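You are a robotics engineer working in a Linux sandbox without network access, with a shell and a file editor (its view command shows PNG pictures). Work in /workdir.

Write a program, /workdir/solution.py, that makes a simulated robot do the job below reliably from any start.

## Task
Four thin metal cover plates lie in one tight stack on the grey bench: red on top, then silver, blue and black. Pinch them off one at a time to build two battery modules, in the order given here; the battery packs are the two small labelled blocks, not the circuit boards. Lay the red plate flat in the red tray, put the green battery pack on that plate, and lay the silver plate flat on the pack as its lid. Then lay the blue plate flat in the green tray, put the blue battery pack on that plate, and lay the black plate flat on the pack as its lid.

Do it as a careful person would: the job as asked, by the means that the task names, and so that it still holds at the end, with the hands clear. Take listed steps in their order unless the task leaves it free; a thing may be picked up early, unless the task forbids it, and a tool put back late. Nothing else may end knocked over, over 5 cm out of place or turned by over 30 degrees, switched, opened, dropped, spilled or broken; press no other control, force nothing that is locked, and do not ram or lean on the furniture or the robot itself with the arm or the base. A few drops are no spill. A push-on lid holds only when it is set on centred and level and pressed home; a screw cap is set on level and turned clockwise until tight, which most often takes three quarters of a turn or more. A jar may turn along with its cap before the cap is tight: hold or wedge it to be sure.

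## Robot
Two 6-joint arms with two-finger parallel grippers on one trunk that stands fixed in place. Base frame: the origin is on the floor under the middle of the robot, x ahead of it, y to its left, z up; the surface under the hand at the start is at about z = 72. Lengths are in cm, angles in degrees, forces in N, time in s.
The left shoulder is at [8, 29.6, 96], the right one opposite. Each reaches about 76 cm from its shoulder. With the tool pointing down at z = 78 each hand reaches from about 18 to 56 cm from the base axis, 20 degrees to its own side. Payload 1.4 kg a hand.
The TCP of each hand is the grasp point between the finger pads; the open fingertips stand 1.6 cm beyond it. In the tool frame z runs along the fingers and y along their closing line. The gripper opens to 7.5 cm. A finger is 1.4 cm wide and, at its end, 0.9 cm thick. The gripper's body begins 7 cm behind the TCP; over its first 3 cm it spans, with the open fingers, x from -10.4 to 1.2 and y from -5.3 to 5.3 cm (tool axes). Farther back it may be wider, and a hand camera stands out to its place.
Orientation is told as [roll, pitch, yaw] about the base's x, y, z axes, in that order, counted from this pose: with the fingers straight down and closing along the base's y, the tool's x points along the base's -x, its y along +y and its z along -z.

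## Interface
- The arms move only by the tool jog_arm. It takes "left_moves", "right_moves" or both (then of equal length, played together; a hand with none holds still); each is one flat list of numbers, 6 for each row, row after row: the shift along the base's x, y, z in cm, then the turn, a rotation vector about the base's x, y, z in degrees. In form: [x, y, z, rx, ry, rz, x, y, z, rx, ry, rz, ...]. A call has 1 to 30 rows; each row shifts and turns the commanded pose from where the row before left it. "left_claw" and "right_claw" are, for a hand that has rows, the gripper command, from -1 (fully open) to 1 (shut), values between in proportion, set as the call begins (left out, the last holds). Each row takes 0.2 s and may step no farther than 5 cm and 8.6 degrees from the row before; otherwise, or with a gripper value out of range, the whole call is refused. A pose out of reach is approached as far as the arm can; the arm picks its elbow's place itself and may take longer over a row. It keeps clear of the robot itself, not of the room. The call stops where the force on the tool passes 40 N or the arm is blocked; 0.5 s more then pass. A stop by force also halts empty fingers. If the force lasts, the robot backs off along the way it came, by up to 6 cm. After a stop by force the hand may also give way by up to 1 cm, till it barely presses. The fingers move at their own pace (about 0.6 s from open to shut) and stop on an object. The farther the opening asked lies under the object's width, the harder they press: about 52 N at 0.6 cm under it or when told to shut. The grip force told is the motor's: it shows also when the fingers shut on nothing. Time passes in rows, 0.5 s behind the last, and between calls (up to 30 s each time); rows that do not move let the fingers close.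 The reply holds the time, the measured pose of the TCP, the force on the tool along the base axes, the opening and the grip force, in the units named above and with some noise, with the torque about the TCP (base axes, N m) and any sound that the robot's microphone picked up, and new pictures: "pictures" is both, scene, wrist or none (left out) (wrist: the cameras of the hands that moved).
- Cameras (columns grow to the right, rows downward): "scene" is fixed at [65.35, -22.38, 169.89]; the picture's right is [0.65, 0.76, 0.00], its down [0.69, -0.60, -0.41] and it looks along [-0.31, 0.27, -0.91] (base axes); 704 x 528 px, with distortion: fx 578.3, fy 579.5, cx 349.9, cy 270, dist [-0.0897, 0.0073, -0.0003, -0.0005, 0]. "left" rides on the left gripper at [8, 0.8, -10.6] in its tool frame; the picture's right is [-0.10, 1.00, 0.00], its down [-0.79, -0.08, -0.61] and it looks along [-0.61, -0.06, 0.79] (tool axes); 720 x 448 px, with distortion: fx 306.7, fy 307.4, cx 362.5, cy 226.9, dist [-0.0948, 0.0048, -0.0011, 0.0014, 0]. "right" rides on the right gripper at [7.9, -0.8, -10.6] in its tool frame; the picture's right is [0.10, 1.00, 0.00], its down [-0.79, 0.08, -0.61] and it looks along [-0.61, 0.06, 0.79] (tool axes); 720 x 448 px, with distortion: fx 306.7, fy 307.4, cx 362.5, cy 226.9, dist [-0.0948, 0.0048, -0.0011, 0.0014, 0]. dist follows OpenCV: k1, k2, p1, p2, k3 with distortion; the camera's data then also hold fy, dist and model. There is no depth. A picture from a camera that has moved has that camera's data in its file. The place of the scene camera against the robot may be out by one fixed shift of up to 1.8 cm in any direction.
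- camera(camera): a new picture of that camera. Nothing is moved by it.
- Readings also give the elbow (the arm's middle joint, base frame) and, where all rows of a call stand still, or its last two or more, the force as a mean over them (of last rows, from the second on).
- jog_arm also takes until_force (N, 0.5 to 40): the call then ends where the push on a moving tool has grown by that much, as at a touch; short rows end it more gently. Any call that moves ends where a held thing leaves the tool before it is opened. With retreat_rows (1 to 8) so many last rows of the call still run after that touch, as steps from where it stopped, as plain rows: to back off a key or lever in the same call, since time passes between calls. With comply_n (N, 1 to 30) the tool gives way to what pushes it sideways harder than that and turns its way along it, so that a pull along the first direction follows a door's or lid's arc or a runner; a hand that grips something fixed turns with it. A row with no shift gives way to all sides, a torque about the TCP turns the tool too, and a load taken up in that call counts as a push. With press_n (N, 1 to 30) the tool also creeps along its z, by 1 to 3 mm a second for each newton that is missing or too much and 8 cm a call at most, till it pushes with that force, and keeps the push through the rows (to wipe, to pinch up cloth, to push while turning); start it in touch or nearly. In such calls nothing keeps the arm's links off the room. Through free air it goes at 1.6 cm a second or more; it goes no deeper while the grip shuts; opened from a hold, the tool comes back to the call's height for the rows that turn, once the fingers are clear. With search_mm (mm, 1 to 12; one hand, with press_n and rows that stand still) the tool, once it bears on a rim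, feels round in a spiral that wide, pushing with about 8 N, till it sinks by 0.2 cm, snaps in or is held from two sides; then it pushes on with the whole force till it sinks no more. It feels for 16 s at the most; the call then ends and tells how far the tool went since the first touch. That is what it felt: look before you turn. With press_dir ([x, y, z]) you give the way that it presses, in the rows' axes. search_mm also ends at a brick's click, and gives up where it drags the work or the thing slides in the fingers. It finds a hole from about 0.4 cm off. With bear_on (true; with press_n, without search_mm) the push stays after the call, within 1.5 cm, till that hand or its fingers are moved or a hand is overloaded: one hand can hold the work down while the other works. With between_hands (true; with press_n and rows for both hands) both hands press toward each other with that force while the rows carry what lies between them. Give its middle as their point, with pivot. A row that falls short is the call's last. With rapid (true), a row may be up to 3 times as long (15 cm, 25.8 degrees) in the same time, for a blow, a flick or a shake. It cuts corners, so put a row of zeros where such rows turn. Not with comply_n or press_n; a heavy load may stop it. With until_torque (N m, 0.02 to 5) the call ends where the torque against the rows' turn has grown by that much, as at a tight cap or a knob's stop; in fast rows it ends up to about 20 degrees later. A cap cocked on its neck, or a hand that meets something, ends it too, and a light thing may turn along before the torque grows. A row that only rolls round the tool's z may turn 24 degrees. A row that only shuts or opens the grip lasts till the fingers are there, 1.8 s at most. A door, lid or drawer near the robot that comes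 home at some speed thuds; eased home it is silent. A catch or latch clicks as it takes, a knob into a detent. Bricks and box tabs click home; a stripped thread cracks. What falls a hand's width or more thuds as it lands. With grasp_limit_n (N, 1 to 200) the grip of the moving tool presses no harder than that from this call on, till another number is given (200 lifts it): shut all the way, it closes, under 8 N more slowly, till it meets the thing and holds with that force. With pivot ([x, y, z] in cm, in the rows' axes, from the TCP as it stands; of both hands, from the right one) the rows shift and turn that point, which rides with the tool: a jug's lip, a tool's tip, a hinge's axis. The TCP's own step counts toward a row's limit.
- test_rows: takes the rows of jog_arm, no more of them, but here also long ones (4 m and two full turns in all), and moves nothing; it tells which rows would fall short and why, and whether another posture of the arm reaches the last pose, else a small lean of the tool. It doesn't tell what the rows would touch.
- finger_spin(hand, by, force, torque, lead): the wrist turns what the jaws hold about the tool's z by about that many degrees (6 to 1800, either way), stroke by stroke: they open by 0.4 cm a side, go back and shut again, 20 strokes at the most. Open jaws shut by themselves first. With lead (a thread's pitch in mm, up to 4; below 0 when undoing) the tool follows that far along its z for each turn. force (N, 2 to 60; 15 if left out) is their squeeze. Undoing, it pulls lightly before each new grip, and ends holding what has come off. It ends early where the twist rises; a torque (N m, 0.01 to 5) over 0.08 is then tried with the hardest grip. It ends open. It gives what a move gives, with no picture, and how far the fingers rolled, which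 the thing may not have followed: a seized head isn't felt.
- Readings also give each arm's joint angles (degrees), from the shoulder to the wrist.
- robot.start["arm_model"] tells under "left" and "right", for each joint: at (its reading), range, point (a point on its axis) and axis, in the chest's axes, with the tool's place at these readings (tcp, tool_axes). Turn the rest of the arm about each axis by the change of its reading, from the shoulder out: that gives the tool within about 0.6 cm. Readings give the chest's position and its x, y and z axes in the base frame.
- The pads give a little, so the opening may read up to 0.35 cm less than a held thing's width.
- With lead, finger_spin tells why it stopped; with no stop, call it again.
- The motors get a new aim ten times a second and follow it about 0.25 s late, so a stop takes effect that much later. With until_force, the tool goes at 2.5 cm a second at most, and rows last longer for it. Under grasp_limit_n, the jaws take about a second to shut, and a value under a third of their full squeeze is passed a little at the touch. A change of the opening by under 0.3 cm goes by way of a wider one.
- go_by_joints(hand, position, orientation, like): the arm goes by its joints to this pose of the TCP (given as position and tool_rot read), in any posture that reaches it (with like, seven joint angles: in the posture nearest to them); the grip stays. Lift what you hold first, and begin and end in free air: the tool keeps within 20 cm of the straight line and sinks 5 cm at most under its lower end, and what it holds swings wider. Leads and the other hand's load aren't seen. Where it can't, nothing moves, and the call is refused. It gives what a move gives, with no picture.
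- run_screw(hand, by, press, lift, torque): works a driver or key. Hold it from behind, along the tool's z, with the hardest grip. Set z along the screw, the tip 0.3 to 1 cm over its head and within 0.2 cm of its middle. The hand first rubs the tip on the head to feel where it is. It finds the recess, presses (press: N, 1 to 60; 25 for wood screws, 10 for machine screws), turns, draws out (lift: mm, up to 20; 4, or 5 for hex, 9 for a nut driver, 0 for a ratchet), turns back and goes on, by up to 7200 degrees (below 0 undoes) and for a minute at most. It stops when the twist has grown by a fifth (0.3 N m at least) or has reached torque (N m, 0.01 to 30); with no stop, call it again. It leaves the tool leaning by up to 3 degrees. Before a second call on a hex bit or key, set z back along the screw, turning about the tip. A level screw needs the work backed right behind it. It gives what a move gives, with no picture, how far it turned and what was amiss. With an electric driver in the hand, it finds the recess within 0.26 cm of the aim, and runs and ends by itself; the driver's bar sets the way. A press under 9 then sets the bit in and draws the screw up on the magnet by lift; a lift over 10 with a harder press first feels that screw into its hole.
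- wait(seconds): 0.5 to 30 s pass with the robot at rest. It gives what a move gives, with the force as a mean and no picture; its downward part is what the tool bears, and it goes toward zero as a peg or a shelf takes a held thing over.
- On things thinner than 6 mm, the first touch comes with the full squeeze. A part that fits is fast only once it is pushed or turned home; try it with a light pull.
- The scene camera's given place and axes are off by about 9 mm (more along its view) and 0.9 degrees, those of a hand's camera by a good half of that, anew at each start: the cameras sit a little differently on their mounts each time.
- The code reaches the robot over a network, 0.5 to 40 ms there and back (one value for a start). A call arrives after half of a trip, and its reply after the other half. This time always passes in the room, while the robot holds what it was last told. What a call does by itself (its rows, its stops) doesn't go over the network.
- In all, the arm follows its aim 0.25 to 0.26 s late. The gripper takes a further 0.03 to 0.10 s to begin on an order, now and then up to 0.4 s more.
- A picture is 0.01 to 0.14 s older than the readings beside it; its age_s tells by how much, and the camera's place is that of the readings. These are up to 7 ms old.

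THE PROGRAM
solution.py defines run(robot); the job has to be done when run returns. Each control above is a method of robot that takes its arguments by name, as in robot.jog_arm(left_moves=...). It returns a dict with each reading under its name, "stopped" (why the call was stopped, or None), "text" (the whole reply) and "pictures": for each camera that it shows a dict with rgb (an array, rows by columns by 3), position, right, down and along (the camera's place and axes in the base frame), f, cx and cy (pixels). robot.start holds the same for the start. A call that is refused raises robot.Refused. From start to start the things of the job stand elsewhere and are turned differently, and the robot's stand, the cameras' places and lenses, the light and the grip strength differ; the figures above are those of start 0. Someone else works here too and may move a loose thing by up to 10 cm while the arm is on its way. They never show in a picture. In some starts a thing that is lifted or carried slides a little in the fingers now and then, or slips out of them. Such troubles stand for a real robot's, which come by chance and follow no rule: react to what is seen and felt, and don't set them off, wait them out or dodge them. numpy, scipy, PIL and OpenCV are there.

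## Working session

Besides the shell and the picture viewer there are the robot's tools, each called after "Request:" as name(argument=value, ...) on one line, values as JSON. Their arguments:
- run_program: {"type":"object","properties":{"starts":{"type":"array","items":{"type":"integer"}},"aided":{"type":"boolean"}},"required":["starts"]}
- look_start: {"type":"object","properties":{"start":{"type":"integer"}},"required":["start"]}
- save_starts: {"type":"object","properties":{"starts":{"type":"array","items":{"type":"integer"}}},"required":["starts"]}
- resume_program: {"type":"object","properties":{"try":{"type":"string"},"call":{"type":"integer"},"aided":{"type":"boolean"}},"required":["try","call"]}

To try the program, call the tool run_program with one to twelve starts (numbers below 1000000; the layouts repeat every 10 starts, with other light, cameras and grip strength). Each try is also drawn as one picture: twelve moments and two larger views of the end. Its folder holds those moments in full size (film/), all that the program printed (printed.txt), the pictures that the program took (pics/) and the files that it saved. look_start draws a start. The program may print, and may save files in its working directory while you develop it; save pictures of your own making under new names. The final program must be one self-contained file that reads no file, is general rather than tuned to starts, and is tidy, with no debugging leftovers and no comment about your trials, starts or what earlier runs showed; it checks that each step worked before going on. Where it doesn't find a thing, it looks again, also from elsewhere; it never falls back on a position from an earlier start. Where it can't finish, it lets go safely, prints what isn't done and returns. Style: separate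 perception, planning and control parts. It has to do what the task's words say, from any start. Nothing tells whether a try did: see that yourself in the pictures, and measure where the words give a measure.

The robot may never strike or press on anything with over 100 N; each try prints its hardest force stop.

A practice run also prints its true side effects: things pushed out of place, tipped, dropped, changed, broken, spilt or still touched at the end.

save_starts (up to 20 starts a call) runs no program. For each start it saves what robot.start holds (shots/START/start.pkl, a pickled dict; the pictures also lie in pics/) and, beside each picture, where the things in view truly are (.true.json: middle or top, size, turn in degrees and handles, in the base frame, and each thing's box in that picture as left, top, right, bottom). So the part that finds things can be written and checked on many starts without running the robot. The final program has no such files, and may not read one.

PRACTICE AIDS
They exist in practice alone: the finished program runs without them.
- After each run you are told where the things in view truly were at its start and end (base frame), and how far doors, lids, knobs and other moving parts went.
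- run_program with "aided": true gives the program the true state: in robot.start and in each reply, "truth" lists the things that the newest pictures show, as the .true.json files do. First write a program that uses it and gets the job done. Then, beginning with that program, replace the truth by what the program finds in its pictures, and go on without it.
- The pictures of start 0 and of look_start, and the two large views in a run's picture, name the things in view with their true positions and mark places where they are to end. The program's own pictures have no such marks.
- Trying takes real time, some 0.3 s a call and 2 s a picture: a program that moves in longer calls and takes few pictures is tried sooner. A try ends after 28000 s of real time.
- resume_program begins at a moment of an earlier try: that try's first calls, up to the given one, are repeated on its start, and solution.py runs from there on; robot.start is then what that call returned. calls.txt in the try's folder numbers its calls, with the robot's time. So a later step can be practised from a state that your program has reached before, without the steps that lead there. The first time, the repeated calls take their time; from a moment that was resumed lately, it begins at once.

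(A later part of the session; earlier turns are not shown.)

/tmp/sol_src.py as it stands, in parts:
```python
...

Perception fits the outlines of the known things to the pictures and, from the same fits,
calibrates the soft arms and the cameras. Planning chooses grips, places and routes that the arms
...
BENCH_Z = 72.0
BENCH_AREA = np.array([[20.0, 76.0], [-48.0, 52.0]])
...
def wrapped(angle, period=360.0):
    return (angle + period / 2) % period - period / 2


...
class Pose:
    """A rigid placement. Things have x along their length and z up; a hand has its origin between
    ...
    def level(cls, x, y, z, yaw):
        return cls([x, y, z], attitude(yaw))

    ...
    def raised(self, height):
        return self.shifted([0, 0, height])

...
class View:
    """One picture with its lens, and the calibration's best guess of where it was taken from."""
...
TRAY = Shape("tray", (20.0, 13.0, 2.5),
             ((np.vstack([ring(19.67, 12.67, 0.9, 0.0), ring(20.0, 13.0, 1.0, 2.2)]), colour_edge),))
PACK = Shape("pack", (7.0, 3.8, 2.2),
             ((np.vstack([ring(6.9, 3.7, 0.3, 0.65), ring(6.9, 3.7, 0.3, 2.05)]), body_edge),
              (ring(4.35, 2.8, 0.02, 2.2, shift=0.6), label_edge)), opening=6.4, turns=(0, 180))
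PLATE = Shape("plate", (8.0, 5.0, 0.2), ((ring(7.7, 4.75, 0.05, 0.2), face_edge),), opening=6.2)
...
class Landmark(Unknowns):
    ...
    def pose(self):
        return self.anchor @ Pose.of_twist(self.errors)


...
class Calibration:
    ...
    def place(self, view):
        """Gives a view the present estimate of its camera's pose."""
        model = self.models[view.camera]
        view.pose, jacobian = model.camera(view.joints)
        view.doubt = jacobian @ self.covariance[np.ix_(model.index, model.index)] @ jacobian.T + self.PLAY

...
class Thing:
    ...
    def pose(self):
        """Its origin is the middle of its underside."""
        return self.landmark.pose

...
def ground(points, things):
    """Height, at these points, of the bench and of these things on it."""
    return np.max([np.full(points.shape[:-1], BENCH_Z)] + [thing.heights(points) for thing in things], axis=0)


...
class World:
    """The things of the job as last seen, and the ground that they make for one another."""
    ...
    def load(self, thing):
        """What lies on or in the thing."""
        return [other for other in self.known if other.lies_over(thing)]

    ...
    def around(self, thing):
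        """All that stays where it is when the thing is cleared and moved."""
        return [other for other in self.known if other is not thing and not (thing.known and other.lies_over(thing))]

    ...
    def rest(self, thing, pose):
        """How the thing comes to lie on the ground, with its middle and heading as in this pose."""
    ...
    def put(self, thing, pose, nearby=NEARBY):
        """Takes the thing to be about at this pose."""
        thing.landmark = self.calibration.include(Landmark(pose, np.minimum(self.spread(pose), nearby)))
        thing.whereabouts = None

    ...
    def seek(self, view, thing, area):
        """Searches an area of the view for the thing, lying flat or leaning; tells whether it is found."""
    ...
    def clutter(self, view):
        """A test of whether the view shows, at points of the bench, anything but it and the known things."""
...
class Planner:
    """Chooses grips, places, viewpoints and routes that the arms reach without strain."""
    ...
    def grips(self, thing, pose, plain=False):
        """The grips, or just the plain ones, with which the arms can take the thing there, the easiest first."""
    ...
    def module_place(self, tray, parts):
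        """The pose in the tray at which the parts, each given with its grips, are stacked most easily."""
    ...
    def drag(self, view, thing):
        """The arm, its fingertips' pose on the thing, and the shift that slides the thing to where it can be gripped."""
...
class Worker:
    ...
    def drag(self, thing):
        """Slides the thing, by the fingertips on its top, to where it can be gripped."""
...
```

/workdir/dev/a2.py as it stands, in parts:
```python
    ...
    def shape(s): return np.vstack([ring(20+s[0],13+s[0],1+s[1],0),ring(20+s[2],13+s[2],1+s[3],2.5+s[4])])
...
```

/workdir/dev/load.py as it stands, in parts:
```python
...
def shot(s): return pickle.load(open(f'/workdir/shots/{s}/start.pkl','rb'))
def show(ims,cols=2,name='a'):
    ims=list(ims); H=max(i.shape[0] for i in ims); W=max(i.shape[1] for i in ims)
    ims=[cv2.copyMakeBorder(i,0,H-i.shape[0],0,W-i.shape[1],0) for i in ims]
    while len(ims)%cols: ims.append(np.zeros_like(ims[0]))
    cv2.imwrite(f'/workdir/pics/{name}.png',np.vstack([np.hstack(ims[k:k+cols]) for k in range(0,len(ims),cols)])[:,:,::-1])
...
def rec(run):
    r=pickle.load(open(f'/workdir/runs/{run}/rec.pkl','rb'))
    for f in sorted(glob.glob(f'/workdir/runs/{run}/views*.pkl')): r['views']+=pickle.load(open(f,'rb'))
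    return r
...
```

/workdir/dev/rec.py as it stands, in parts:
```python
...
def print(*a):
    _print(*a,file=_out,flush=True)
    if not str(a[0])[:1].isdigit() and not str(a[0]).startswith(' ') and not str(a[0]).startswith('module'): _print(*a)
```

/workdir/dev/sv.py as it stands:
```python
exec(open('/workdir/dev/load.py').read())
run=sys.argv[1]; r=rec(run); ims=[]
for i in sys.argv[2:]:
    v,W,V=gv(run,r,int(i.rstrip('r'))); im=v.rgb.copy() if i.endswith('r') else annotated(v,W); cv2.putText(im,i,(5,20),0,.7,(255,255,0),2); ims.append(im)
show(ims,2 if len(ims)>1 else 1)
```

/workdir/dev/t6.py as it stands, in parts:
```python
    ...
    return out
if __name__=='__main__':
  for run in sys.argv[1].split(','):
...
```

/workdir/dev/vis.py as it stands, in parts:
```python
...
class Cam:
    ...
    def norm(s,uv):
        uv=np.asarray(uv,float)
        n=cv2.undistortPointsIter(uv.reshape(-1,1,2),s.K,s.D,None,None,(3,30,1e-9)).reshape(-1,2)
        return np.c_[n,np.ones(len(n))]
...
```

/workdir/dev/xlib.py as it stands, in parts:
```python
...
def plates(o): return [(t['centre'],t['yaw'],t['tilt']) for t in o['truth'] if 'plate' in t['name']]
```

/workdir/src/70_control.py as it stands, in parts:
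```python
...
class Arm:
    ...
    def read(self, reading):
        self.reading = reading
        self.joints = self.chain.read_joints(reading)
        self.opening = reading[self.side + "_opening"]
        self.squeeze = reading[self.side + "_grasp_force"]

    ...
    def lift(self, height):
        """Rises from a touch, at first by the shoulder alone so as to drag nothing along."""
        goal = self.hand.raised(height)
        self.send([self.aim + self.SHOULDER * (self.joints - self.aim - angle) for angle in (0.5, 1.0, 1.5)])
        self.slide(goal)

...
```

Request:
run_program(starts=[1,5,7,8], aided=true)

```text
start 1: the program ran to its end; ended at 480 s after 267 calls; force stops 0; side effects: none; picture: runs/016_start1/film.png
truly, at the start (base frame, cm): aluminium plate middle [44.0, -27.0, 72.7], turned -90.0 degrees; red rework tray middle [33.6, 4.8, 73.2], turned -2.0 degrees; battery pack middle [47.9, 22.4, 73.1], turned 20.0 degrees; aluminium plate middle [44.0, -27.0, 72.5], turned -90.0 degrees; aluminium plate middle [44.0, -27.0, 72.3], turned -90.0 degrees; green pass tray middle [42.0, -13.0, 73.2], turned 0.0 degrees; battery pack middle [53.3, 5.0, 73.1], turned 2.0 degrees; aluminium plate middle [44.0, -27.0, 72.1], turned -90.0 degrees; circuit board middle [58.0, -27.0, 72.9], turned -86.0 degrees; hex key middle [65.5, -31.0, 72.2], turned -85.0 degrees; test button middle [59.2, -44.0, 77.2], slid to -0.0 (shut 0.0, open 0.4); flash button middle [59.2, -49.0, 77.2], slid to -0.0 (shut 0.0, open 0.4)
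truly, at the end (base frame, cm): aluminium plate middle [33.4, 4.7, 72.5], turned -92.0 degrees; red rework tray middle [33.5, 4.8, 73.2], turned -2.0 degrees; aluminium plate middle [33.4, 4.5, 74.9], turned -92.0 degrees; aluminium plate middle [40.0, -12.9, 72.5], turned -90.0 degrees; green pass tray middle [42.0, -13.0, 73.2], turned 0.0 degrees; battery pack middle [40.3, -13.3, 73.7], turned 3.0 degrees; aluminium plate middle [40.1, -13.7, 74.9], turned -87.0 degrees; engrave button middle [65.0, 45.0, 78.7], slid to -0.0 (shut 0.0, open 0.4); circuit board middle [58.0, -27.0, 72.9], turned -86.0 degrees; inspect button middle [65.0, 37.0, 78.7], slid to -0.0 (shut 0.0, open 0.4); tester lid clamp middle [67.1, -61.8, 81.7], turned to 90.0 degrees (shut 0.0, open 90.0); hex key middle [65.5, -31.0, 72.2], turned -85.0 degrees; tester lid middle [72.8, -52.0, 80.0], turned to -0.0 degrees (shut 0.0, open 100.0); sprung pin bed middle [73.0, -52.0, 76.8], slid to -0.0 (shut 0.0, open 0.1)
truly, parts that move: test button slides from 0 (shut) to 4 (open) mm: -0 at the start, -0 to -0 on the way, -0 at the end; flash button slides from 0 (shut) to 4 (open) mm: -0 at the start, -0 to -0 on the way, -0 at the end; engrave button slides from 0 (shut) to 4 (open) mm: -0 at the start, -0 to -0 on the way, -0 at the end; main switch turns from 0 (shut) to 90 (open) degrees: 0 at the start, 0 to 0 on the way, 0 at the end; inspect button slides from 0 (shut) to 4 (open) mm: -0 at the start, -0 to -0 on the way, -0 at the end; tester lid clamp turns from 0 (shut) to 90 (open) degrees: 90 at the start, 90 to 90 on the way, 90 at the end; tester lid turns from 0 (shut) to 100 (open) degrees: -0 at the start, -0 to -0 on the way, -0 at the end; kitchen scale tare button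 slides from 0 (shut) to 2 (open) mm: -0 at the start, -0 to -0 on the way, -0 at the end
the right arm stopped: stopped in row 7 (right hand): the held thing left the tool; the commanded pose is now the measured one
the blue pack has moved
the fingers did not close well on the blue pack
end n267 t480 cpu 59

start 5: the program ran to its end; ended at 263 s after 131 calls; force stops 0; side effects: plate doesn't lie flat; picture: runs/016_start5/film.png
truly, at the start (base frame, cm): aluminium plate middle [44.0, -27.0, 72.7], turned -90.0 degrees; red rework tray middle [36.2, 2.9, 73.2], turned 1.0 degrees; battery pack middle [33.4, 20.8, 73.1], turned 143.0 degrees; aluminium plate middle [44.0, -27.0, 72.5], turned -90.0 degrees; aluminium plate middle [44.0, -27.0, 72.3], turned -90.0 degrees; green pass tray middle [42.0, -13.0, 73.2], turned 0.0 degrees; battery pack middle [50.4, 22.6, 73.1], turned -68.0 degrees; aluminium plate middle [44.0, -27.0, 72.1], turned -90.0 degrees; inspect button middle [65.0, 37.0, 78.7], slid to -0.0 (shut 0.0, open 0.4); test button middle [59.2, -44.0, 77.2], slid to -0.0 (shut 0.0, open 0.4); flash button middle [59.2, -49.0, 77.2], slid to -0.0 (shut 0.0, open 0.4); engrave button middle [65.0, 45.0, 78.7], slid to -0.0 (shut 0.0, open 0.4); reset button middle [73.0, 34.5, 78.7], slid to -0.0 (shut 0.0, open 0.4); circuit board middle [58.0, -27.0, 72.9], turned -86.0 degrees
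truly, at the end (base frame, cm): aluminium plate middle [36.4, 2.9, 72.5], turned 0.0 degrees; red rework tray middle [36.2, 2.9, 73.2], turned 1.0 degrees; battery pack middle [36.7, 3.0, 73.7], turned 91.0 degrees; aluminium plate middle [44.2, -0.3, 74.1], turned -26.0 degrees; aluminium plate middle [44.0, -27.0, 72.3], turned -90.0 degrees; green pass tray middle [42.0, -13.0, 73.2], turned 0.0 degrees; battery pack middle [50.4, 22.6, 73.1], turned -68.0 degrees; aluminium plate middle [44.0, -27.0, 72.1], turned -90.0 degrees; flash button middle [59.2, -49.0, 77.2], slid to -0.0 (shut 0.0, open 0.4); test button middle [59.2, -44.0, 77.2], slid to -0.0 (shut 0.0, open 0.4); engrave button middle [65.0, 45.0, 78.7], slid to -0.0 (shut 0.0, open 0.4); main switch middle [65.0, 55.0, 79.1], turned to 0.0 degrees (shut 0.0, open 90.0); circuit board middle [58.0, -27.0, 72.9], turned -86.0 degrees; inspect button middle [65.0, 37.0, 78.7], slid to -0.0 (shut 0.0, open 0.4); tester lid clamp middle [67.1, -61.8, 81.7], turned to 90.0 degrees (shut 0.0, open 90.0); hex key middle [65.5, -31.0, 72.2], turned -85.0 degrees
truly, parts that move: inspect button slides from 0 (shut) to 4 (open) mm: -0 at the start, -0 to -0 on the way, -0 at the end; test button slides from 0 (shut) to 4 (open) mm: -0 at the start, -0 to -0 on the way, -0 at the end; flash button slides from 0 (shut) to 4 (open) mm: -0 at the start, -0 to -0 on the way, -0 at the end; engrave button slides from 0 (shut) to 4 (open) mm: -0 at the start, -0 to -0 on the way, -0 at the end; reset button slides from 0 (shut) to 4 (open) mm: -0 at the start, -0 to -0 on the way, -0 at the end; main switch turns from 0 (shut) to 90 (open) degrees: 0 at the start, 0 to 0 on the way, 0 at the end; tester lid clamp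 turns from 0 (shut) to 90 (open) degrees: 90 at the start, 90 to 90 on the way, 90 at the end; tester lid turns from 0 (shut) to 100 (open) degrees: -0 at the start, -0 to -0 on the way, -0 at the end
the right arm stopped: stopped in row 18 (right hand): the held thing left the tool; the commanded pose is now the measured one
DRAG the silver plate n117 t203 [ 44.21  -0.86  73.89 -31.81   1.87 152.45]
there is no way to take the silver plate
DRAG the silver plate n120 t212 [ 44.21  -0.86  73.89 -31.81   1.87 152.45]
there is no way to take the silver plate
DRAG the silver plate n121 t212 [ 44.21  -0.86  73.89 -31.81   1.87 152.45]
there is no way to take the silver plate
DRAG the silver plate n122 t212 [ 44.21  -0.86  73.89 -31.81   1.87 152.45]
there is no way to take the silver plate
DRAG the silver plate n123 t212 [ 44.21  -0.86  73.89 -31.81   1.87 152.45]
there is no way to take the silver plate
DRAG the silver plate n124 t212 [ 44.21  -0.86  73.89 -31.81   1.87 152.45]
there is no way to take the silver plate
DRAG the silver plate n125 t212 [ 44.21  -0.86  73.89 -31.81   1.87 152.45]
there is no way to take the silver plate
DRAG the silver plate n126 t212 [ 44.21  -0.86  73.89 -31.81   1.87 152.45]
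there is no way to take the silver plate
DRAG the silver plate n127 t212 [ 44.21  -0.86  73.89 -31.81   1.87 152.45]
there is no way to take the silver plate
DRAG the silver plate n128 t212 [ 44.21  -0.86  73.89 -31.81   1.87 152.45]
there is no way to take the silver plate
DRAG the silver plate n129 t212 [ 44.21  -0.86  73.89 -31.81   1.87 152.45]
there is no way to take the silver plate
DRAG the silver plate n130 t212 [ 44.21  -0.86  73.89 -31.81   1.87 152.45]
there is no way to take the silver plate
Not done: the silver plate on the green pack.
Not done: the blue plate on the green tray.
Not done: the blue pack on the blue plate.
Not done: the black plate on the blue pack.
end n131 t212 cpu 88

start 7: the program ran to its end; ended at 396 s after 225 calls; force stops 0; side effects: none; picture: runs/016_start7/film.png
truly, at the start (base frame, cm): aluminium plate middle [44.0, -22.0, 72.7], turned -90.0 degrees; red rework tray middle [42.0, 7.0, 73.2], turned 0.0 degrees; battery pack middle [34.2, 20.5, 73.1], turned 45.0 degrees; aluminium plate middle [44.0, -22.0, 72.5], turned -90.0 degrees; aluminium plate middle [44.0, -22.0, 72.3], turned -90.0 degrees; green pass tray middle [42.0, -8.0, 73.2], turned 0.0 degrees; battery pack middle [50.3, 25.2, 73.1], turned -169.0 degrees; aluminium plate middle [44.0, -22.0, 72.1], turned -90.0 degrees; circuit board middle [58.0, -22.0, 72.9], turned -86.0 degrees; hex key middle [65.5, -26.0, 72.2], turned -85.0 degrees; test button middle [59.2, -39.0, 77.2], slid to -0.0 (shut 0.0, open 0.4); flash button middle [59.2, -44.0, 77.2], slid to -0.0 (shut 0.0, open 0.4)
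truly, at the end (base frame, cm): aluminium plate middle [41.9, 7.4, 72.5], turned -30.0 degrees; red rework tray middle [42.2, 7.3, 73.2], turned 0.0 degrees; battery pack middle [42.4, 7.1, 73.7], turned 60.0 degrees; aluminium plate middle [42.2, 7.3, 74.9], turned -30.0 degrees; aluminium plate middle [40.4, -8.3, 72.5], turned -89.0 degrees; green pass tray middle [42.0, -8.0, 73.2], turned 0.0 degrees; battery pack middle [40.0, -8.1, 73.7], turned -179.0 degrees; aluminium plate middle [39.8, -7.8, 74.9], turned -89.0 degrees; test button middle [59.2, -39.0, 77.2], slid to -0.0 (shut 0.0, open 0.4); inspect button middle [65.0, 42.0, 78.7], slid to -0.0 (shut 0.0, open 0.4); tester lid clamp middle [67.1, -56.8, 81.7], turned to 90.0 degrees (shut 0.0, open 90.0); circuit board middle [58.0, -22.0, 72.9], turned -86.0 degrees; tester lid middle [72.8, -47.0, 80.0], turned to -0.0 degrees (shut 0.0, open 100.0); hex key middle [65.5, -26.0, 72.2], turned -85.0 degrees
truly, parts that move: test button slides from 0 (shut) to 4 (open) mm: -0 at the start, -0 to -0 on the way, -0 at the end; flash button slides from 0 (shut) to 4 (open) mm: -0 at the start, -0 to -0 on the way, -0 at the end; engrave button slides from 0 (shut) to 4 (open) mm: -0 at the start, -0 to -0 on the way, -0 at the end; inspect button slides from 0 (shut) to 4 (open) mm: -0 at the start, -0 to -0 on the way, -0 at the end; main switch turns from 0 (shut) to 90 (open) degrees: 0 at the start, 0 to 0 on the way, 0 at the end; tester lid clamp turns from 0 (shut) to 90 (open) degrees: 90 at the start, 90 to 90 on the way, 90 at the end; tester lid turns from 0 (shut) to 100 (open) degrees: -0 at the start, -0 to -0 on the way, -0 at the end; kitchen scale tare button slides from 0 (shut) to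 2 (open) mm: -0 at the start, -0 to -0 on the way, -0 at the end
end n225 t396 cpu 42

start 8: the program ran to its end; ended at 469 s after 268 calls; force stops 0; side effects: none; picture: runs/016_start8/film.png
truly, at the start (base frame, cm): aluminium plate middle [44.0, -22.0, 72.7], turned -90.0 degrees; red rework tray middle [36.1, 9.8, 73.2], turned -171.0 degrees; battery pack middle [31.6, 26.1, 73.1], turned 63.0 degrees; aluminium plate middle [44.0, -22.0, 72.5], turned -90.0 degrees; aluminium plate middle [44.0, -22.0, 72.3], turned -90.0 degrees; green pass tray middle [46.3, -7.8, 73.2], turned 174.0 degrees; battery pack middle [53.2, 30.1, 73.1], turned -35.0 degrees; aluminium plate middle [44.0, -22.0, 72.1], turned -90.0 degrees; flash button middle [59.2, -44.0, 77.2], slid to -0.0 (shut 0.0, open 0.4); test button middle [59.2, -39.0, 77.2], slid to -0.0 (shut 0.0, open 0.4); inspect button middle [65.0, 42.0, 78.7], slid to -0.0 (shut 0.0, open 0.4); circuit board middle [58.0, -22.0, 72.9], turned -86.0 degrees
truly, at the end (base frame, cm): aluminium plate middle [36.1, 9.5, 72.5], turned -36.0 degrees; red rework tray middle [36.0, 9.7, 73.2], turned -171.0 degrees; aluminium plate middle [36.1, 9.5, 74.9], turned -36.0 degrees; aluminium plate middle [44.9, -6.4, 72.5], turned -6.0 degrees; green pass tray middle [46.3, -7.9, 73.2], turned 174.0 degrees; battery pack middle [44.7, -6.3, 73.7], turned -97.0 degrees; aluminium plate middle [45.0, -6.4, 74.9], turned -6.0 degrees; flash button middle [59.2, -44.0, 77.2], slid to -0.0 (shut 0.0, open 0.4); test button middle [59.2, -39.0, 77.2], slid to -0.0 (shut 0.0, open 0.4); engrave button middle [65.0, 50.0, 78.7], slid to -0.0 (shut 0.0, open 0.4); inspect button middle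 [65.0, 42.0, 78.7], slid to -0.0 (shut 0.0, open 0.4); main switch middle [65.0, 60.0, 79.1], turned to 0.0 degrees (shut 0.0, open 90.0); tester lid clamp middle [67.1, -56.8, 81.7], turned to 90.0 degrees (shut 0.0, open 90.0); circuit board middle [58.0, -22.0, 72.9], turned -86.0 degrees; tester lid middle [72.8, -47.0, 80.0], turned to -0.0 degrees (shut 0.0, open 100.0)
truly, parts that move: flash button slides from 0 (shut) to 4 (open) mm: -0 at the start, -0 to -0 on the way, -0 at the end; test button slides from 0 (shut) to 4 (open) mm: -0 at the start, -0 to -0 on the way, -0 at the end; inspect button slides from 0 (shut) to 4 (open) mm: -0 at the start, -0 to -0 on the way, -0 at the end; engrave button slides from 0 (shut) to 4 (open) mm: -0 at the start, -0 to -0 on the way, -0 at the end; main switch turns from 0 (shut) to 90 (open) degrees: 0 at the start, 0 to 0 on the way, 0 at the end; tester lid clamp turns from 0 (shut) to 90 (open) degrees: 90 at the start, 90 to 90 on the way, 90 at the end; tester lid turns from 0 (shut) to 100 (open) degrees: -0 at the start, -0 to -0 on the way, -0 at the end; kitchen scale tare button slides from 0 (shut) to 2 (open) mm: -0 at the start, -0 to -0 on the way, -0 at the end
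the right hand lost its load
end n268 t469 cpu 52
```

```bash
cd /workdir; grep -n -A40 'held thing left' runs/016_start5/out.txt | head -70; python3 - <<'E'
exec(open('/workdir/dev/load.py').read())
r=rec('016_start5'); print(len(r['views']))
for i,V in enumerate(r['views']): print(i,V['cam'],V['n'],end=' | ')
E
```

```text
69:   STOP 111 stopped in row 18 (right hand): the held thing left the tool; the commanded pose is now the measured one
70:the right arm stopped: stopped in row 18 (right hand): the held thing left the tool; the commanded pose is now the measured one
71-  let go n111 t193 [  7.15  -3.04   3.16   0.04   0.04 -10.69]
72- FIND the silver plate n112 [ 34.09  53.09 -10.09   8.91]
73-    track the red tray True vis 0.73 sup 0.75 sur 2 err [ 0.08 -0.51  0.06] yaw -0 tilt 0/0
74-  look v26 right n115 t197 cpu 0.5
75-    seek the silver plate True cpu 1.2 merit 0.94 vis 1.00 at [44.17 -0.89 74.  ] err [-0.06 -0.58 -0.01] yaw 2 tilt 21/23
76-  look v27 right n117 t203 cpu 0.3
77-    track the silver plate True vis 1.00 sup 0.98 sur 3 err [-0.02 -0.54 -0.12] yaw 0 tilt 23/23
78-DRAG the silver plate n117 t203 [ 44.21  -0.86  73.89 -31.81   1.87 152.45]
79-  look v28 scene n120 t212 cpu 0.1
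80-  dragplan cpu 4.3 None
81-there is no way to take the silver plate
82-DRAG the silver plate n120 t212 [ 44.21  -0.86  73.89 -31.81   1.87 152.45]
83-  look v29 scene n121 t212 cpu 0.1
84-  dragplan cpu 3.9 None
85-there is no way to take the silver plate
86-DRAG the silver plate n121 t212 [ 44.21  -0.86  73.89 -31.81   1.87 152.45]
87-  look v30 scene n122 t212 cpu 0.1
88-  dragplan cpu 4.5 None
89-there is no way to take the silver plate
90-DRAG the silver plate n122 t212 [ 44.21  -0.86  73.89 -31.81   1.87 152.45]
91-  look v31 scene n123 t212 cpu 0.1
92-  dragplan cpu 4.2 None
93-there is no way to take the silver plate
94-DRAG the silver plate n123 t212 [ 44.21  -0.86  73.89 -31.81   1.87 152.45]
95-  look v32 scene n124 t212 cpu 0.1
96-  dragplan cpu 4.1 None
97-there is no way to take the silver plate
98-DRAG the silver plate n124 t212 [ 44.21  -0.86  73.89 -31.81   1.87 152.45]
99-  look v33 scene n125 t212 cpu 0.1
100-  dragplan cpu 4.4 None
101-there is no way to take the silver plate
102-DRAG the silver plate n125 t212 [ 44.21  -0.86  73.89 -31.81   1.87 152.45]
103-  look v34 scene n126 t212 cpu 0.1
104-  dragplan cpu 3.6 None
105-there is no way to take the silver plate
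106-DRAG the silver plate n126 t212 [ 44.21  -0.86  73.89 -31.81   1.87 152.45]
107-  look v35 scene n127 t212 cpu 0.1
108-  dragplan cpu 4.0 None
109-there is no way to take the silver plate
110-DRAG the silver plate n127 t212 [ 44.21  -0.86  73.89 -31.81   1.87 152.45]
40
0 scene 5 | 1 left 8 | 2 left 10 | 3 left 12 | 4 left 14 | 5 left 16 | 6 right 19 | 7 right 21 | 8 right 23 | 9 right 25 | 10 right 27 | 11 right 30 | 12 right 32 | 13 right 45 | 14 right 50 | 15 right 52 | 16 right 62 | 17 left 66 | 18 left 68 | 19 left 74 | 20 left 76 | 21 left 85 | 22 right 89 | 23 right 91 | 24 right 104 | 25 right 110 | 26 right 115 | 27 right 117 | 28 scene 120 | 29 scene 121 | 30 scene 122 | 31 scene 123 | 32 scene 124 | 33 scene 125 | 34 scene 126 | 35 scene 127 | 36 scene 128 | 37 scene 129 | 38 scene 130 | 39 scene 131 | 
```

View /workdir/runs/016_start5/film.png

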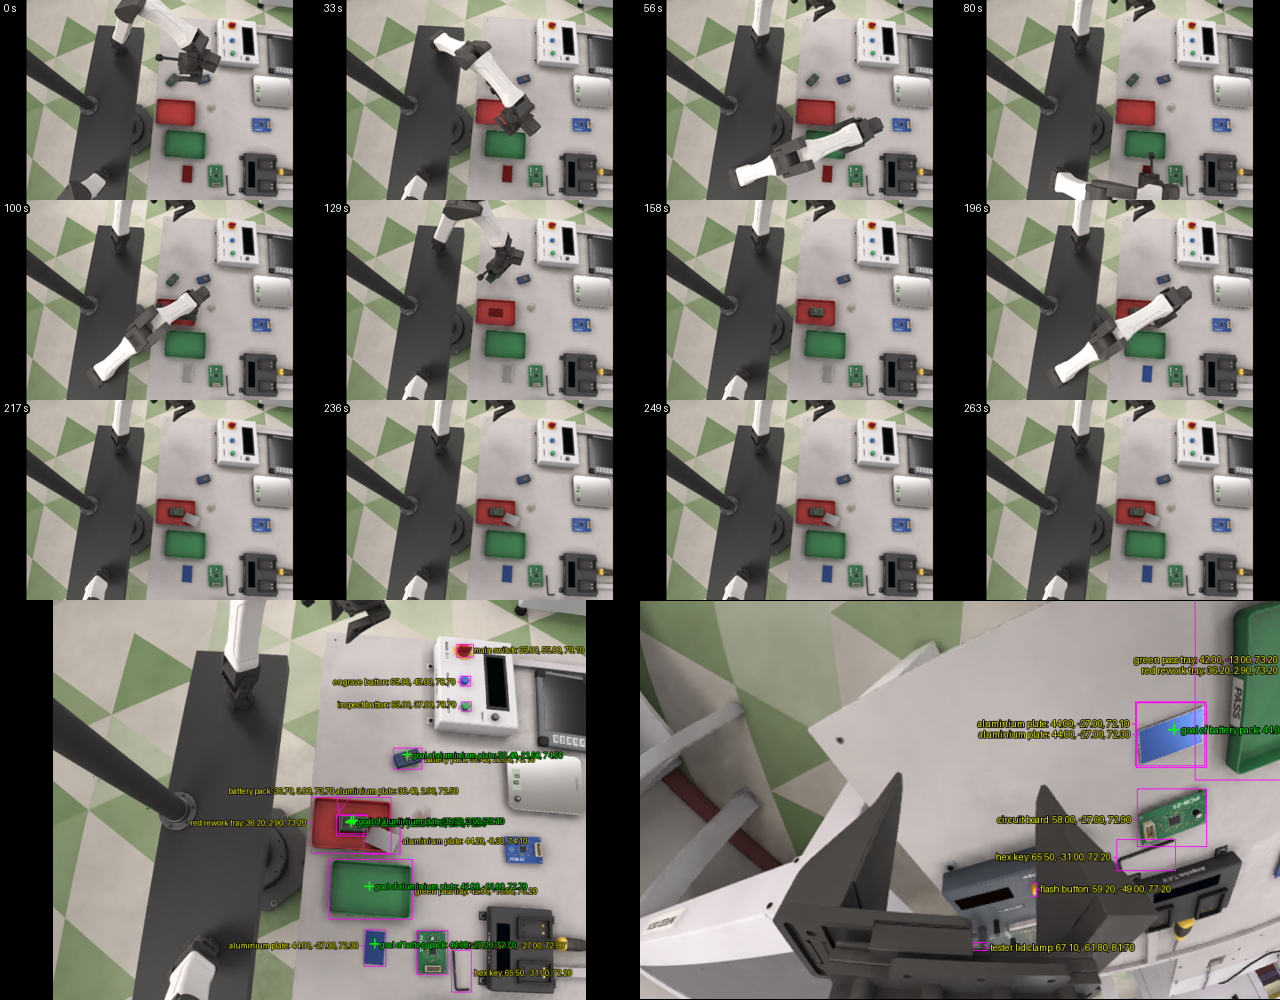

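```bash
cd /workdir; python3 dev/sv.py 016_start5 26r 27
```

```text
(no output)
```

View /workdir/pics/a.png

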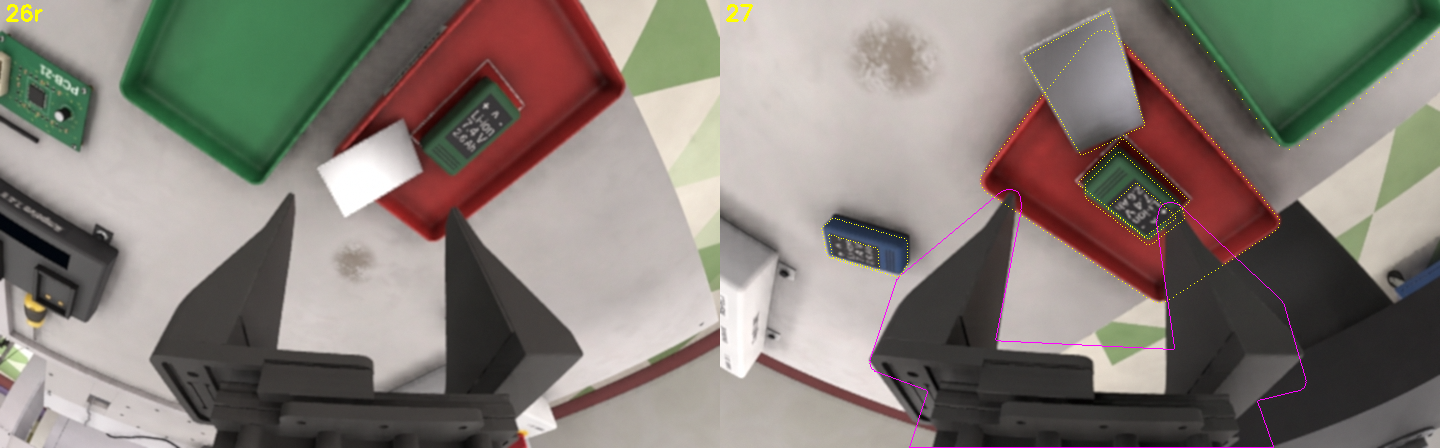

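```bash
cd /workdir; cat > dev/cov.py <<'E'
exec(open('/workdir/dev/load.py').read())
import time, copy as cp
def base(s):
    st=shot(s); W=World(st); P=Planner(W); v=View('scene',st['pictures']['scene']); W.calibration.place(v)
    for t in [*W.trays.values(),*W.packs.values(),W.plates['red']]: W.seek(v,t,BENCH_AREA)
    return W,P,v
def samples(s,n,rng,kinds=(PLATE,)):
    W,P,v=base(s); tr,pk,pl=W.trays,W.packs,W.plates
    clut=W.clutter(v); W.clutter=lambda view:clut
    mods=[(tr['red'],pl['red'],pk['green'],pl['silver']),(tr['green'],pl['blue'],pk['blue'],pl['black'])]
    for m in mods:
        for thing,under in zip(m[1:],m):
            g=P.grips(thing,thing.pose)
            goal=P.module_place(under,[(thing,g)]+[(p,P.grips(p,p.pose)) for p in m[2:]]) if under.shape is TRAY else under.pose.raised(under.shape.size[2])
            o=thing.pose; W.lift(thing)
            if thing.shape in kinds:
                for k in range(n):
                    u=rng.uniform(0,1.08); xy=o.p[:2]+u*(goal.p[:2]-o.p[:2])+rng.normal(0,1.5,2)
                    yaw=o.yaw+min(u,1)*wrapped(goal.yaw-o.yaw,180)+rng.normal(0,15)
                    W.put(thing,W.rest(thing,Pose.level(*xy,BENCH_Z,yaw)))
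                    yield W,P,v,thing
            W.put(thing,goal)
def topview(W,thing,extra=None,size=240,half=14):
    c=thing.pose.p; u=np.linspace(-half,half,size); g=np.dstack([c[0]-u[:,None]+0*u,c[1]-u[None]+0*u[:,None],np.full((size,size),BENCH_Z)])
    h=ground(g,W.around(thing))-BENCH_Z; im=np.dstack([(255-np.sqrt(h.clip(0)/3.2)*230).clip(0,255)]*3).astype(np.uint8)
    px=lambda p:np.int32(np.c_[(c[1]-p[:,1]+half),(c[0]-p[:,0]+half)]*size/2/half)
    L,Wd,_=thing.shape.size; cs=thing.pose@np.array([[L,Wd,0],[L,-Wd,0],[-L,-Wd,0],[-L,Wd,0]])/1; cs=thing.pose@(np.array([[L,Wd,0],[L,-Wd,0],[-L,-Wd,0],[-L,Wd,0]])/2)
    cv2.polylines(im,[px(cs)],True,(255,0,0),1)
    for p,q in zip(cs,px(cs)): cv2.putText(im,'%.1f'%(p[2]-BENCH_Z),tuple(map(int,q)),0,.35,(0,0,255),1)
    if extra: cv2.putText(im,extra,(3,12),0,.4,(0,140,0),1)
    cv2.rectangle(im,(0,0),(size-1,size-1),(0,0,0))
    return im
if __name__=='__main__':
    rng=np.random.default_rng(1); C=Counter(); ims=[]; t0=time.time()
    kinds=(PACK,) if 'pack' in sys.argv else (PLATE,)
    for s in range(10):
        for W,P,v,t in samples(s,int(sys.argv[1]),rng,kinds):
            g=P.grips(t,t.pose)
            if g: k=('shallow' if g[0].shallow else 'deep')+(' flat' if t.pose.tilt<3 else ' tilted')
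            else:
                k='drag' if P.drag(v,t) else 'NONE'
                if k=='NONE': ims.append(topview(W,t,'%d %s %.0f'%(s,t.colour,t.pose.tilt)))
            C[k]+=1
    print(C,time.time()-t0)
    if ims: show(ims[:30],6)
E
python3 dev/cov.py 4
```

```text
Traceback (most recent call last):
  File "/workdir/dev/cov.py", line 37, in <module>
    for W,P,v,t in samples(s,int(sys.argv[1]),rng,kinds):
                   ~~~~~~~^^^^^^^^^^^^^^^^^^^^^^^^^^^^^^
  File "/workdir/dev/cov.py", line 14, in samples
    goal=P.module_place(under,[(thing,g)]+[(p,P.grips(p,p.pose)) for p in m[2:]]) if under.shape is TRAY else under.pose.raised(under.shape.size[2])
                                                        ^^^^^^
  File "/tmp/sol_src.py", line 743, in pose
    return self.landmark.pose
           ^^^^^^^^^^^^^^^^^^
AttributeError: 'NoneType' object has no attribute 'pose'
```

View /workdir/pics/a.png

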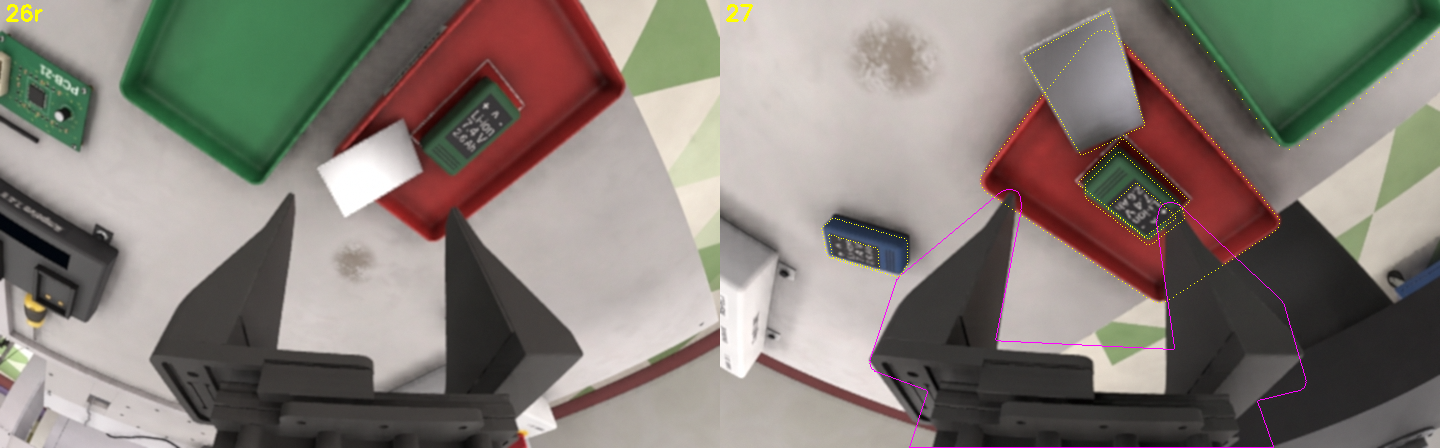

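```bash
cd /workdir; ls shots/0 shots/0/pics; python3 -c "
import json,glob
print(json.load(open(glob.glob('shots/3/pics/*scene.true.json')[0])))" | cut -c1-1500; cat dev/t1.py
```

```text
shots/0:
pics
start.pkl

shots/0/pics:
000_left.json
000_left.png
000_left.true.json
000_right.json
000_right.png
000_right.true.json
000_scene.json
000_scene.png
000_scene.true.json
{'time_s': 0.0, 'things': [{'name': 'aluminium plate', 'centre': [44.0, -22.0, 72.7], 'size': [8.0, 5.0, 0.2], 'yaw': -90.0, 'tilt': 0, 'foot_top_z': [72.6, 72.8], 'box': [176, 172, 229, 226]}, {'name': 'red rework tray', 'centre': [32.7, 10.6, 73.2], 'size': [20.0, 13.0, 2.5], 'yaw': 174.0, 'tilt': 0, 'foot_top_z': [72.0, 74.5], 'box': [304, 255, 438, 398]}, {'name': 'battery pack', 'centre': [29.0, 31.6, 73.1], 'size': [3.8, 7.0, 2.2], 'yaw': 121.0, 'tilt': 0, 'foot_top_z': [72.0, 74.2], 'box': [476, 412, 521, 464]}, {'name': 'aluminium plate', 'centre': [44.0, -22.0, 72.5], 'size': [8.0, 5.0, 0.2], 'yaw': -90.0, 'tilt': 0, 'foot_top_z': [72.4, 72.6]}, {'name': 'aluminium plate', 'centre': [44.0, -22.0, 72.3], 'size': [8.0, 5.0, 0.2], 'yaw': -90.0, 'tilt': 0, 'foot_top_z': [72.2, 72.4], 'box': [177, 190, 229, 228]}, {'name': 'green pass tray', 'centre': [41.4, -6.1, 73.2], 'size': [20.0, 13.0, 2.5], 'yaw': -178.0, 'tilt': 0, 'foot_top_z': [72.0, 74.5], 'box': [190, 198, 349, 341]}, {'name': 'battery pack', 'centre': [57.9, 16.7, 73.1], 'size': [3.8, 7.0, 2.2], 'yaw': -116.0, 'tilt': 0, 'foot_top_z': [72.0, 74.2], 'box': [229, 447, 285, 485]}, {'name': 'aluminium plate', 'centre': [44.0, -22.0, 72.1], 'size': [8.0, 5.0, 0.2], 'yaw': -90.0, 'tilt': 0, 'foot_top_z': [72.0, 72.2], 'box': [188, 208, 230, 228]}]}
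exec(open('/workdir/dev/load.py').read())
import time
for s in range(20):
    st=shot(s); W=World(st); v=View('scene',st['pictures']['scene']); W.calibration.place(v)
    T=json.load(open(f'/workdir/shots/{s}/pics/000_scene.true.json'))['things']; out=[]; t0=time.process_time()
    for t in [*W.trays.values(),*W.packs.values(),W.plates['red']]:
        fs=[]; bf=World.best_fit
        W.best_fit=lambda *a:(fs.append(bf(W,*a)),fs[-1])[1]
        ok=W.seek(v,t,BENCH_AREA)
        if ok:
            c=min((x for x in T if t.shape.name in x['name']),key=lambda x:np.linalg.norm(x['centre']-t.pose.p))
            out.append('%s %.2f d%.1f y%.0f'%(t.colour[0]+t.shape.name[:2],fs[-1].merit,np.linalg.norm((c['centre']-t.pose.p)[:2]),wrapped(t.pose.yaw-c['yaw']-90*(t.shape is PACK),180)))
        else: out.append('%s NO %s'%(t,fs[-1] and '%.2f'%fs[-1].merit))
    print(s,' | '.join(out),'%.1fs'%(time.process_time()-t0))
```

```bash
cd /workdir; python3 - <<'E'
s=open('dev/cov.py').read()
s=s.replace("""    return W,P,v
""","""    T=json.load(open(f'/workdir/shots/{s}/pics/000_scene.true.json'))['things']
    for t in W.packs.values():
        if not t.known:
            c=[x for x in T if 'pack' in x['name'] and all(np.linalg.norm(np.array(x['centre'][:2])-k.pose.p[:2])>3 for k in W.known)]
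            W.put(t,Pose.level(*c[0]['centre'][:2],BENCH_Z,c[0]['yaw']+90) if c else Pose.level(45,25,BENCH_Z,30))
    if not all(t.known for t in W.things): print('missing',s,[str(t) for t in W.things if not t.known])
    return W,P,v
""")
open('dev/cov.py','w').write(s)
E
python3 dev/cov.py 4
```

```text
missing 3 ['the red tray']Traceback (most recent call last):
  File "/workdir/dev/cov.py", line 43, in <module>
    for W,P,v,t in samples(s,int(sys.argv[1]),rng,kinds):
                   ~~~~~~~^^^^^^^^^^^^^^^^^^^^^^^^^^^^^^
  File "/workdir/dev/cov.py", line 20, in samples
    goal=P.module_place(under,[(thing,g)]+[(p,P.grips(p,p.pose)) for p in m[2:]]) if under.shape is TRAY else under.pose.raised(under.shape.size[2])
         ~~~~~~~~~~~~~~^^^^^^^^^^^^^^^^^^^^^^^^^^^^^^^^^^^^^^^^^^^^^^^^^^^^^^^^^^
  File "/tmp/sol_src.py", line 1116, in module_place
    tray.pose @ Pose.level(along, across, TRAY_FLOOR, yaw))
    ^^^^^^^^^
  File "/tmp/sol_src.py", line 743, in pose
    return self.landmark.pose
           ^^^^^^^^^^^^^^^^^^
AttributeError: 'NoneType' object has no attribute 'pose'
```

View /workdir/pics/a.png

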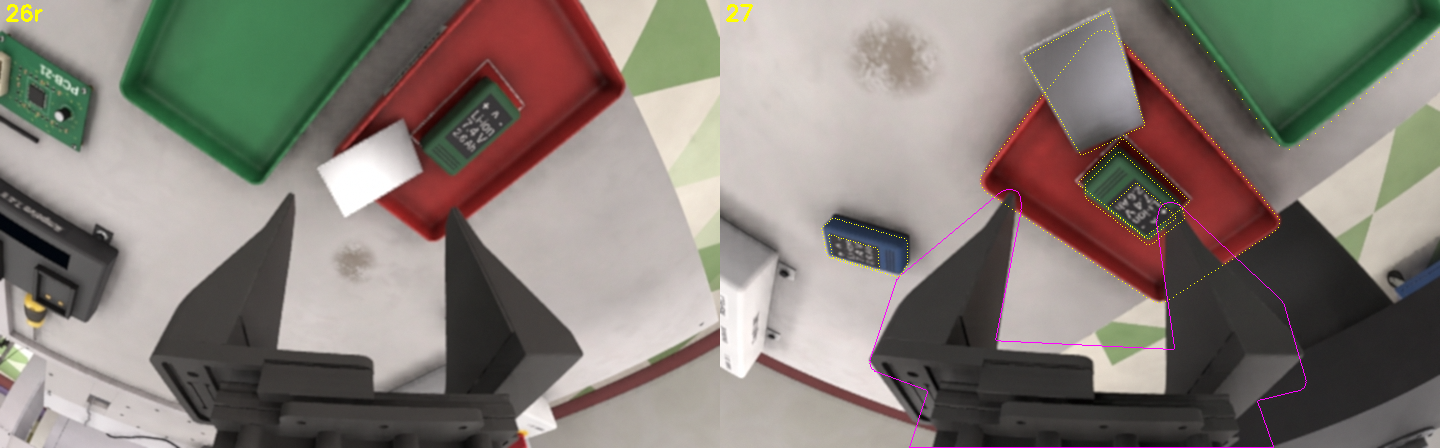

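```bash
cd /workdir; python3 - <<'E'
s=open('dev/cov.py').read()
s=s.replace("""    for t in W.packs.values():
        if not t.known:""","""    for t in W.trays.values():
        if not t.known:
            c=[x for x in T if 'tray' in x['name'] and t.colour in x['name']][0]; W.put(t,Pose.level(*c['centre'][:2],BENCH_Z,c['yaw']))
    for t in W.packs.values():
        if not t.known:""")
open('dev/cov.py','w').write(s)
E
python3 dev/cov.py 4
```

```text
Counter({'deep tilted': 69, 'shallow flat': 53, 'deep flat': 17, 'shallow tilted': 12, 'drag': 8, 'NONE': 1}) 359.7637279033661
```

```bash
cd /workdir; cat > dev/p2.py <<'E'
exec(open('/workdir/dev/cov.py').read().replace("__name__=='__main__'","False"))
run=sys.argv[1]; r=rec(run); v,W,V=gv(run,r,int(sys.argv[2])); P=Planner(W)
t=[x for x in W.things if str(x)==sys.argv[3]][0]
print(t.pose.twist,t.pose.tilt,W.rest(t,t.pose).twist, W.rest(t,t.pose).tilt, t.pose.R)
print([ (g.side,g.cost,g.shallow,g.closing.twist) for g in P.grips(t,t.pose)][:5])
show([topview(W,t,size=600,half=10)],1)
for y in (3.65,3.1,2.65,2.2,-2.2,-2.65,-3.1,-3.65):
    pts=t.pose@np.array([[x,y,0] for x in np.arange(-4,4.1,.5)]); print(y,pts[:,2]-ground(pts,W.around(t)))
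E
python3 dev/p2.py 016_start5 28 'the silver plate'
```

```text
[ 44.21  -0.86  73.89 -31.81   1.87 152.45] 23.07948178304591 [ 44.21  -0.86  74.07 -31.03   1.7  152.57] 22.50443425410021 [[-0.83 -0.41 -0.38]
 [ 0.4  -0.91  0.11]
 [-0.39 -0.06  0.92]]
[]
3.65 [ 3.22  3.02  2.83  2.63  2.44  2.25  2.05  1.86  1.67 -1.04 -1.23 -1.43  0.49  0.3   0.11 -0.09 -0.28]
3.1 [ 3.25  3.06  2.86  2.67  2.47  2.28  2.09 -0.62 -0.81 -1.01  0.91  0.72  0.53  0.33  0.14 -0.05 -0.25]
2.65 [ 3.28  3.08  2.89  2.7   2.5  -0.2  -0.4  -0.59  1.33  1.13  0.94  0.75  0.55  0.36  0.17 -0.03 -0.22]
2.2 [ 3.3   3.11  2.92  0.21  0.02 -0.18  1.74  1.55  1.36  1.16  0.97  0.78  0.58  0.39  0.19  0.   -0.19]
-2.2 [ 3.58  3.38  3.19  2.99  2.8   2.61 -0.1   1.82  1.63  1.43  1.24  1.05  0.85  0.66  0.46  0.27  0.08]
-2.65 [ 3.6   3.41  3.22  3.02  2.83  2.63 -0.07 -0.26  1.65  1.46  1.27  1.07  0.88  0.69  0.49  0.3   0.11]
-3.1 [ 3.63  3.44  3.24  3.05  2.86  2.66  2.47 -0.23  1.68  1.49  1.29  1.1   0.91  0.71  0.52  0.33  0.13]
-3.65 [ 3.66  3.47  3.28  3.08  2.89  2.7   2.5  -0.2  -0.39  1.52  1.33  1.13  0.94  0.75  0.55  0.36  0.17]
```

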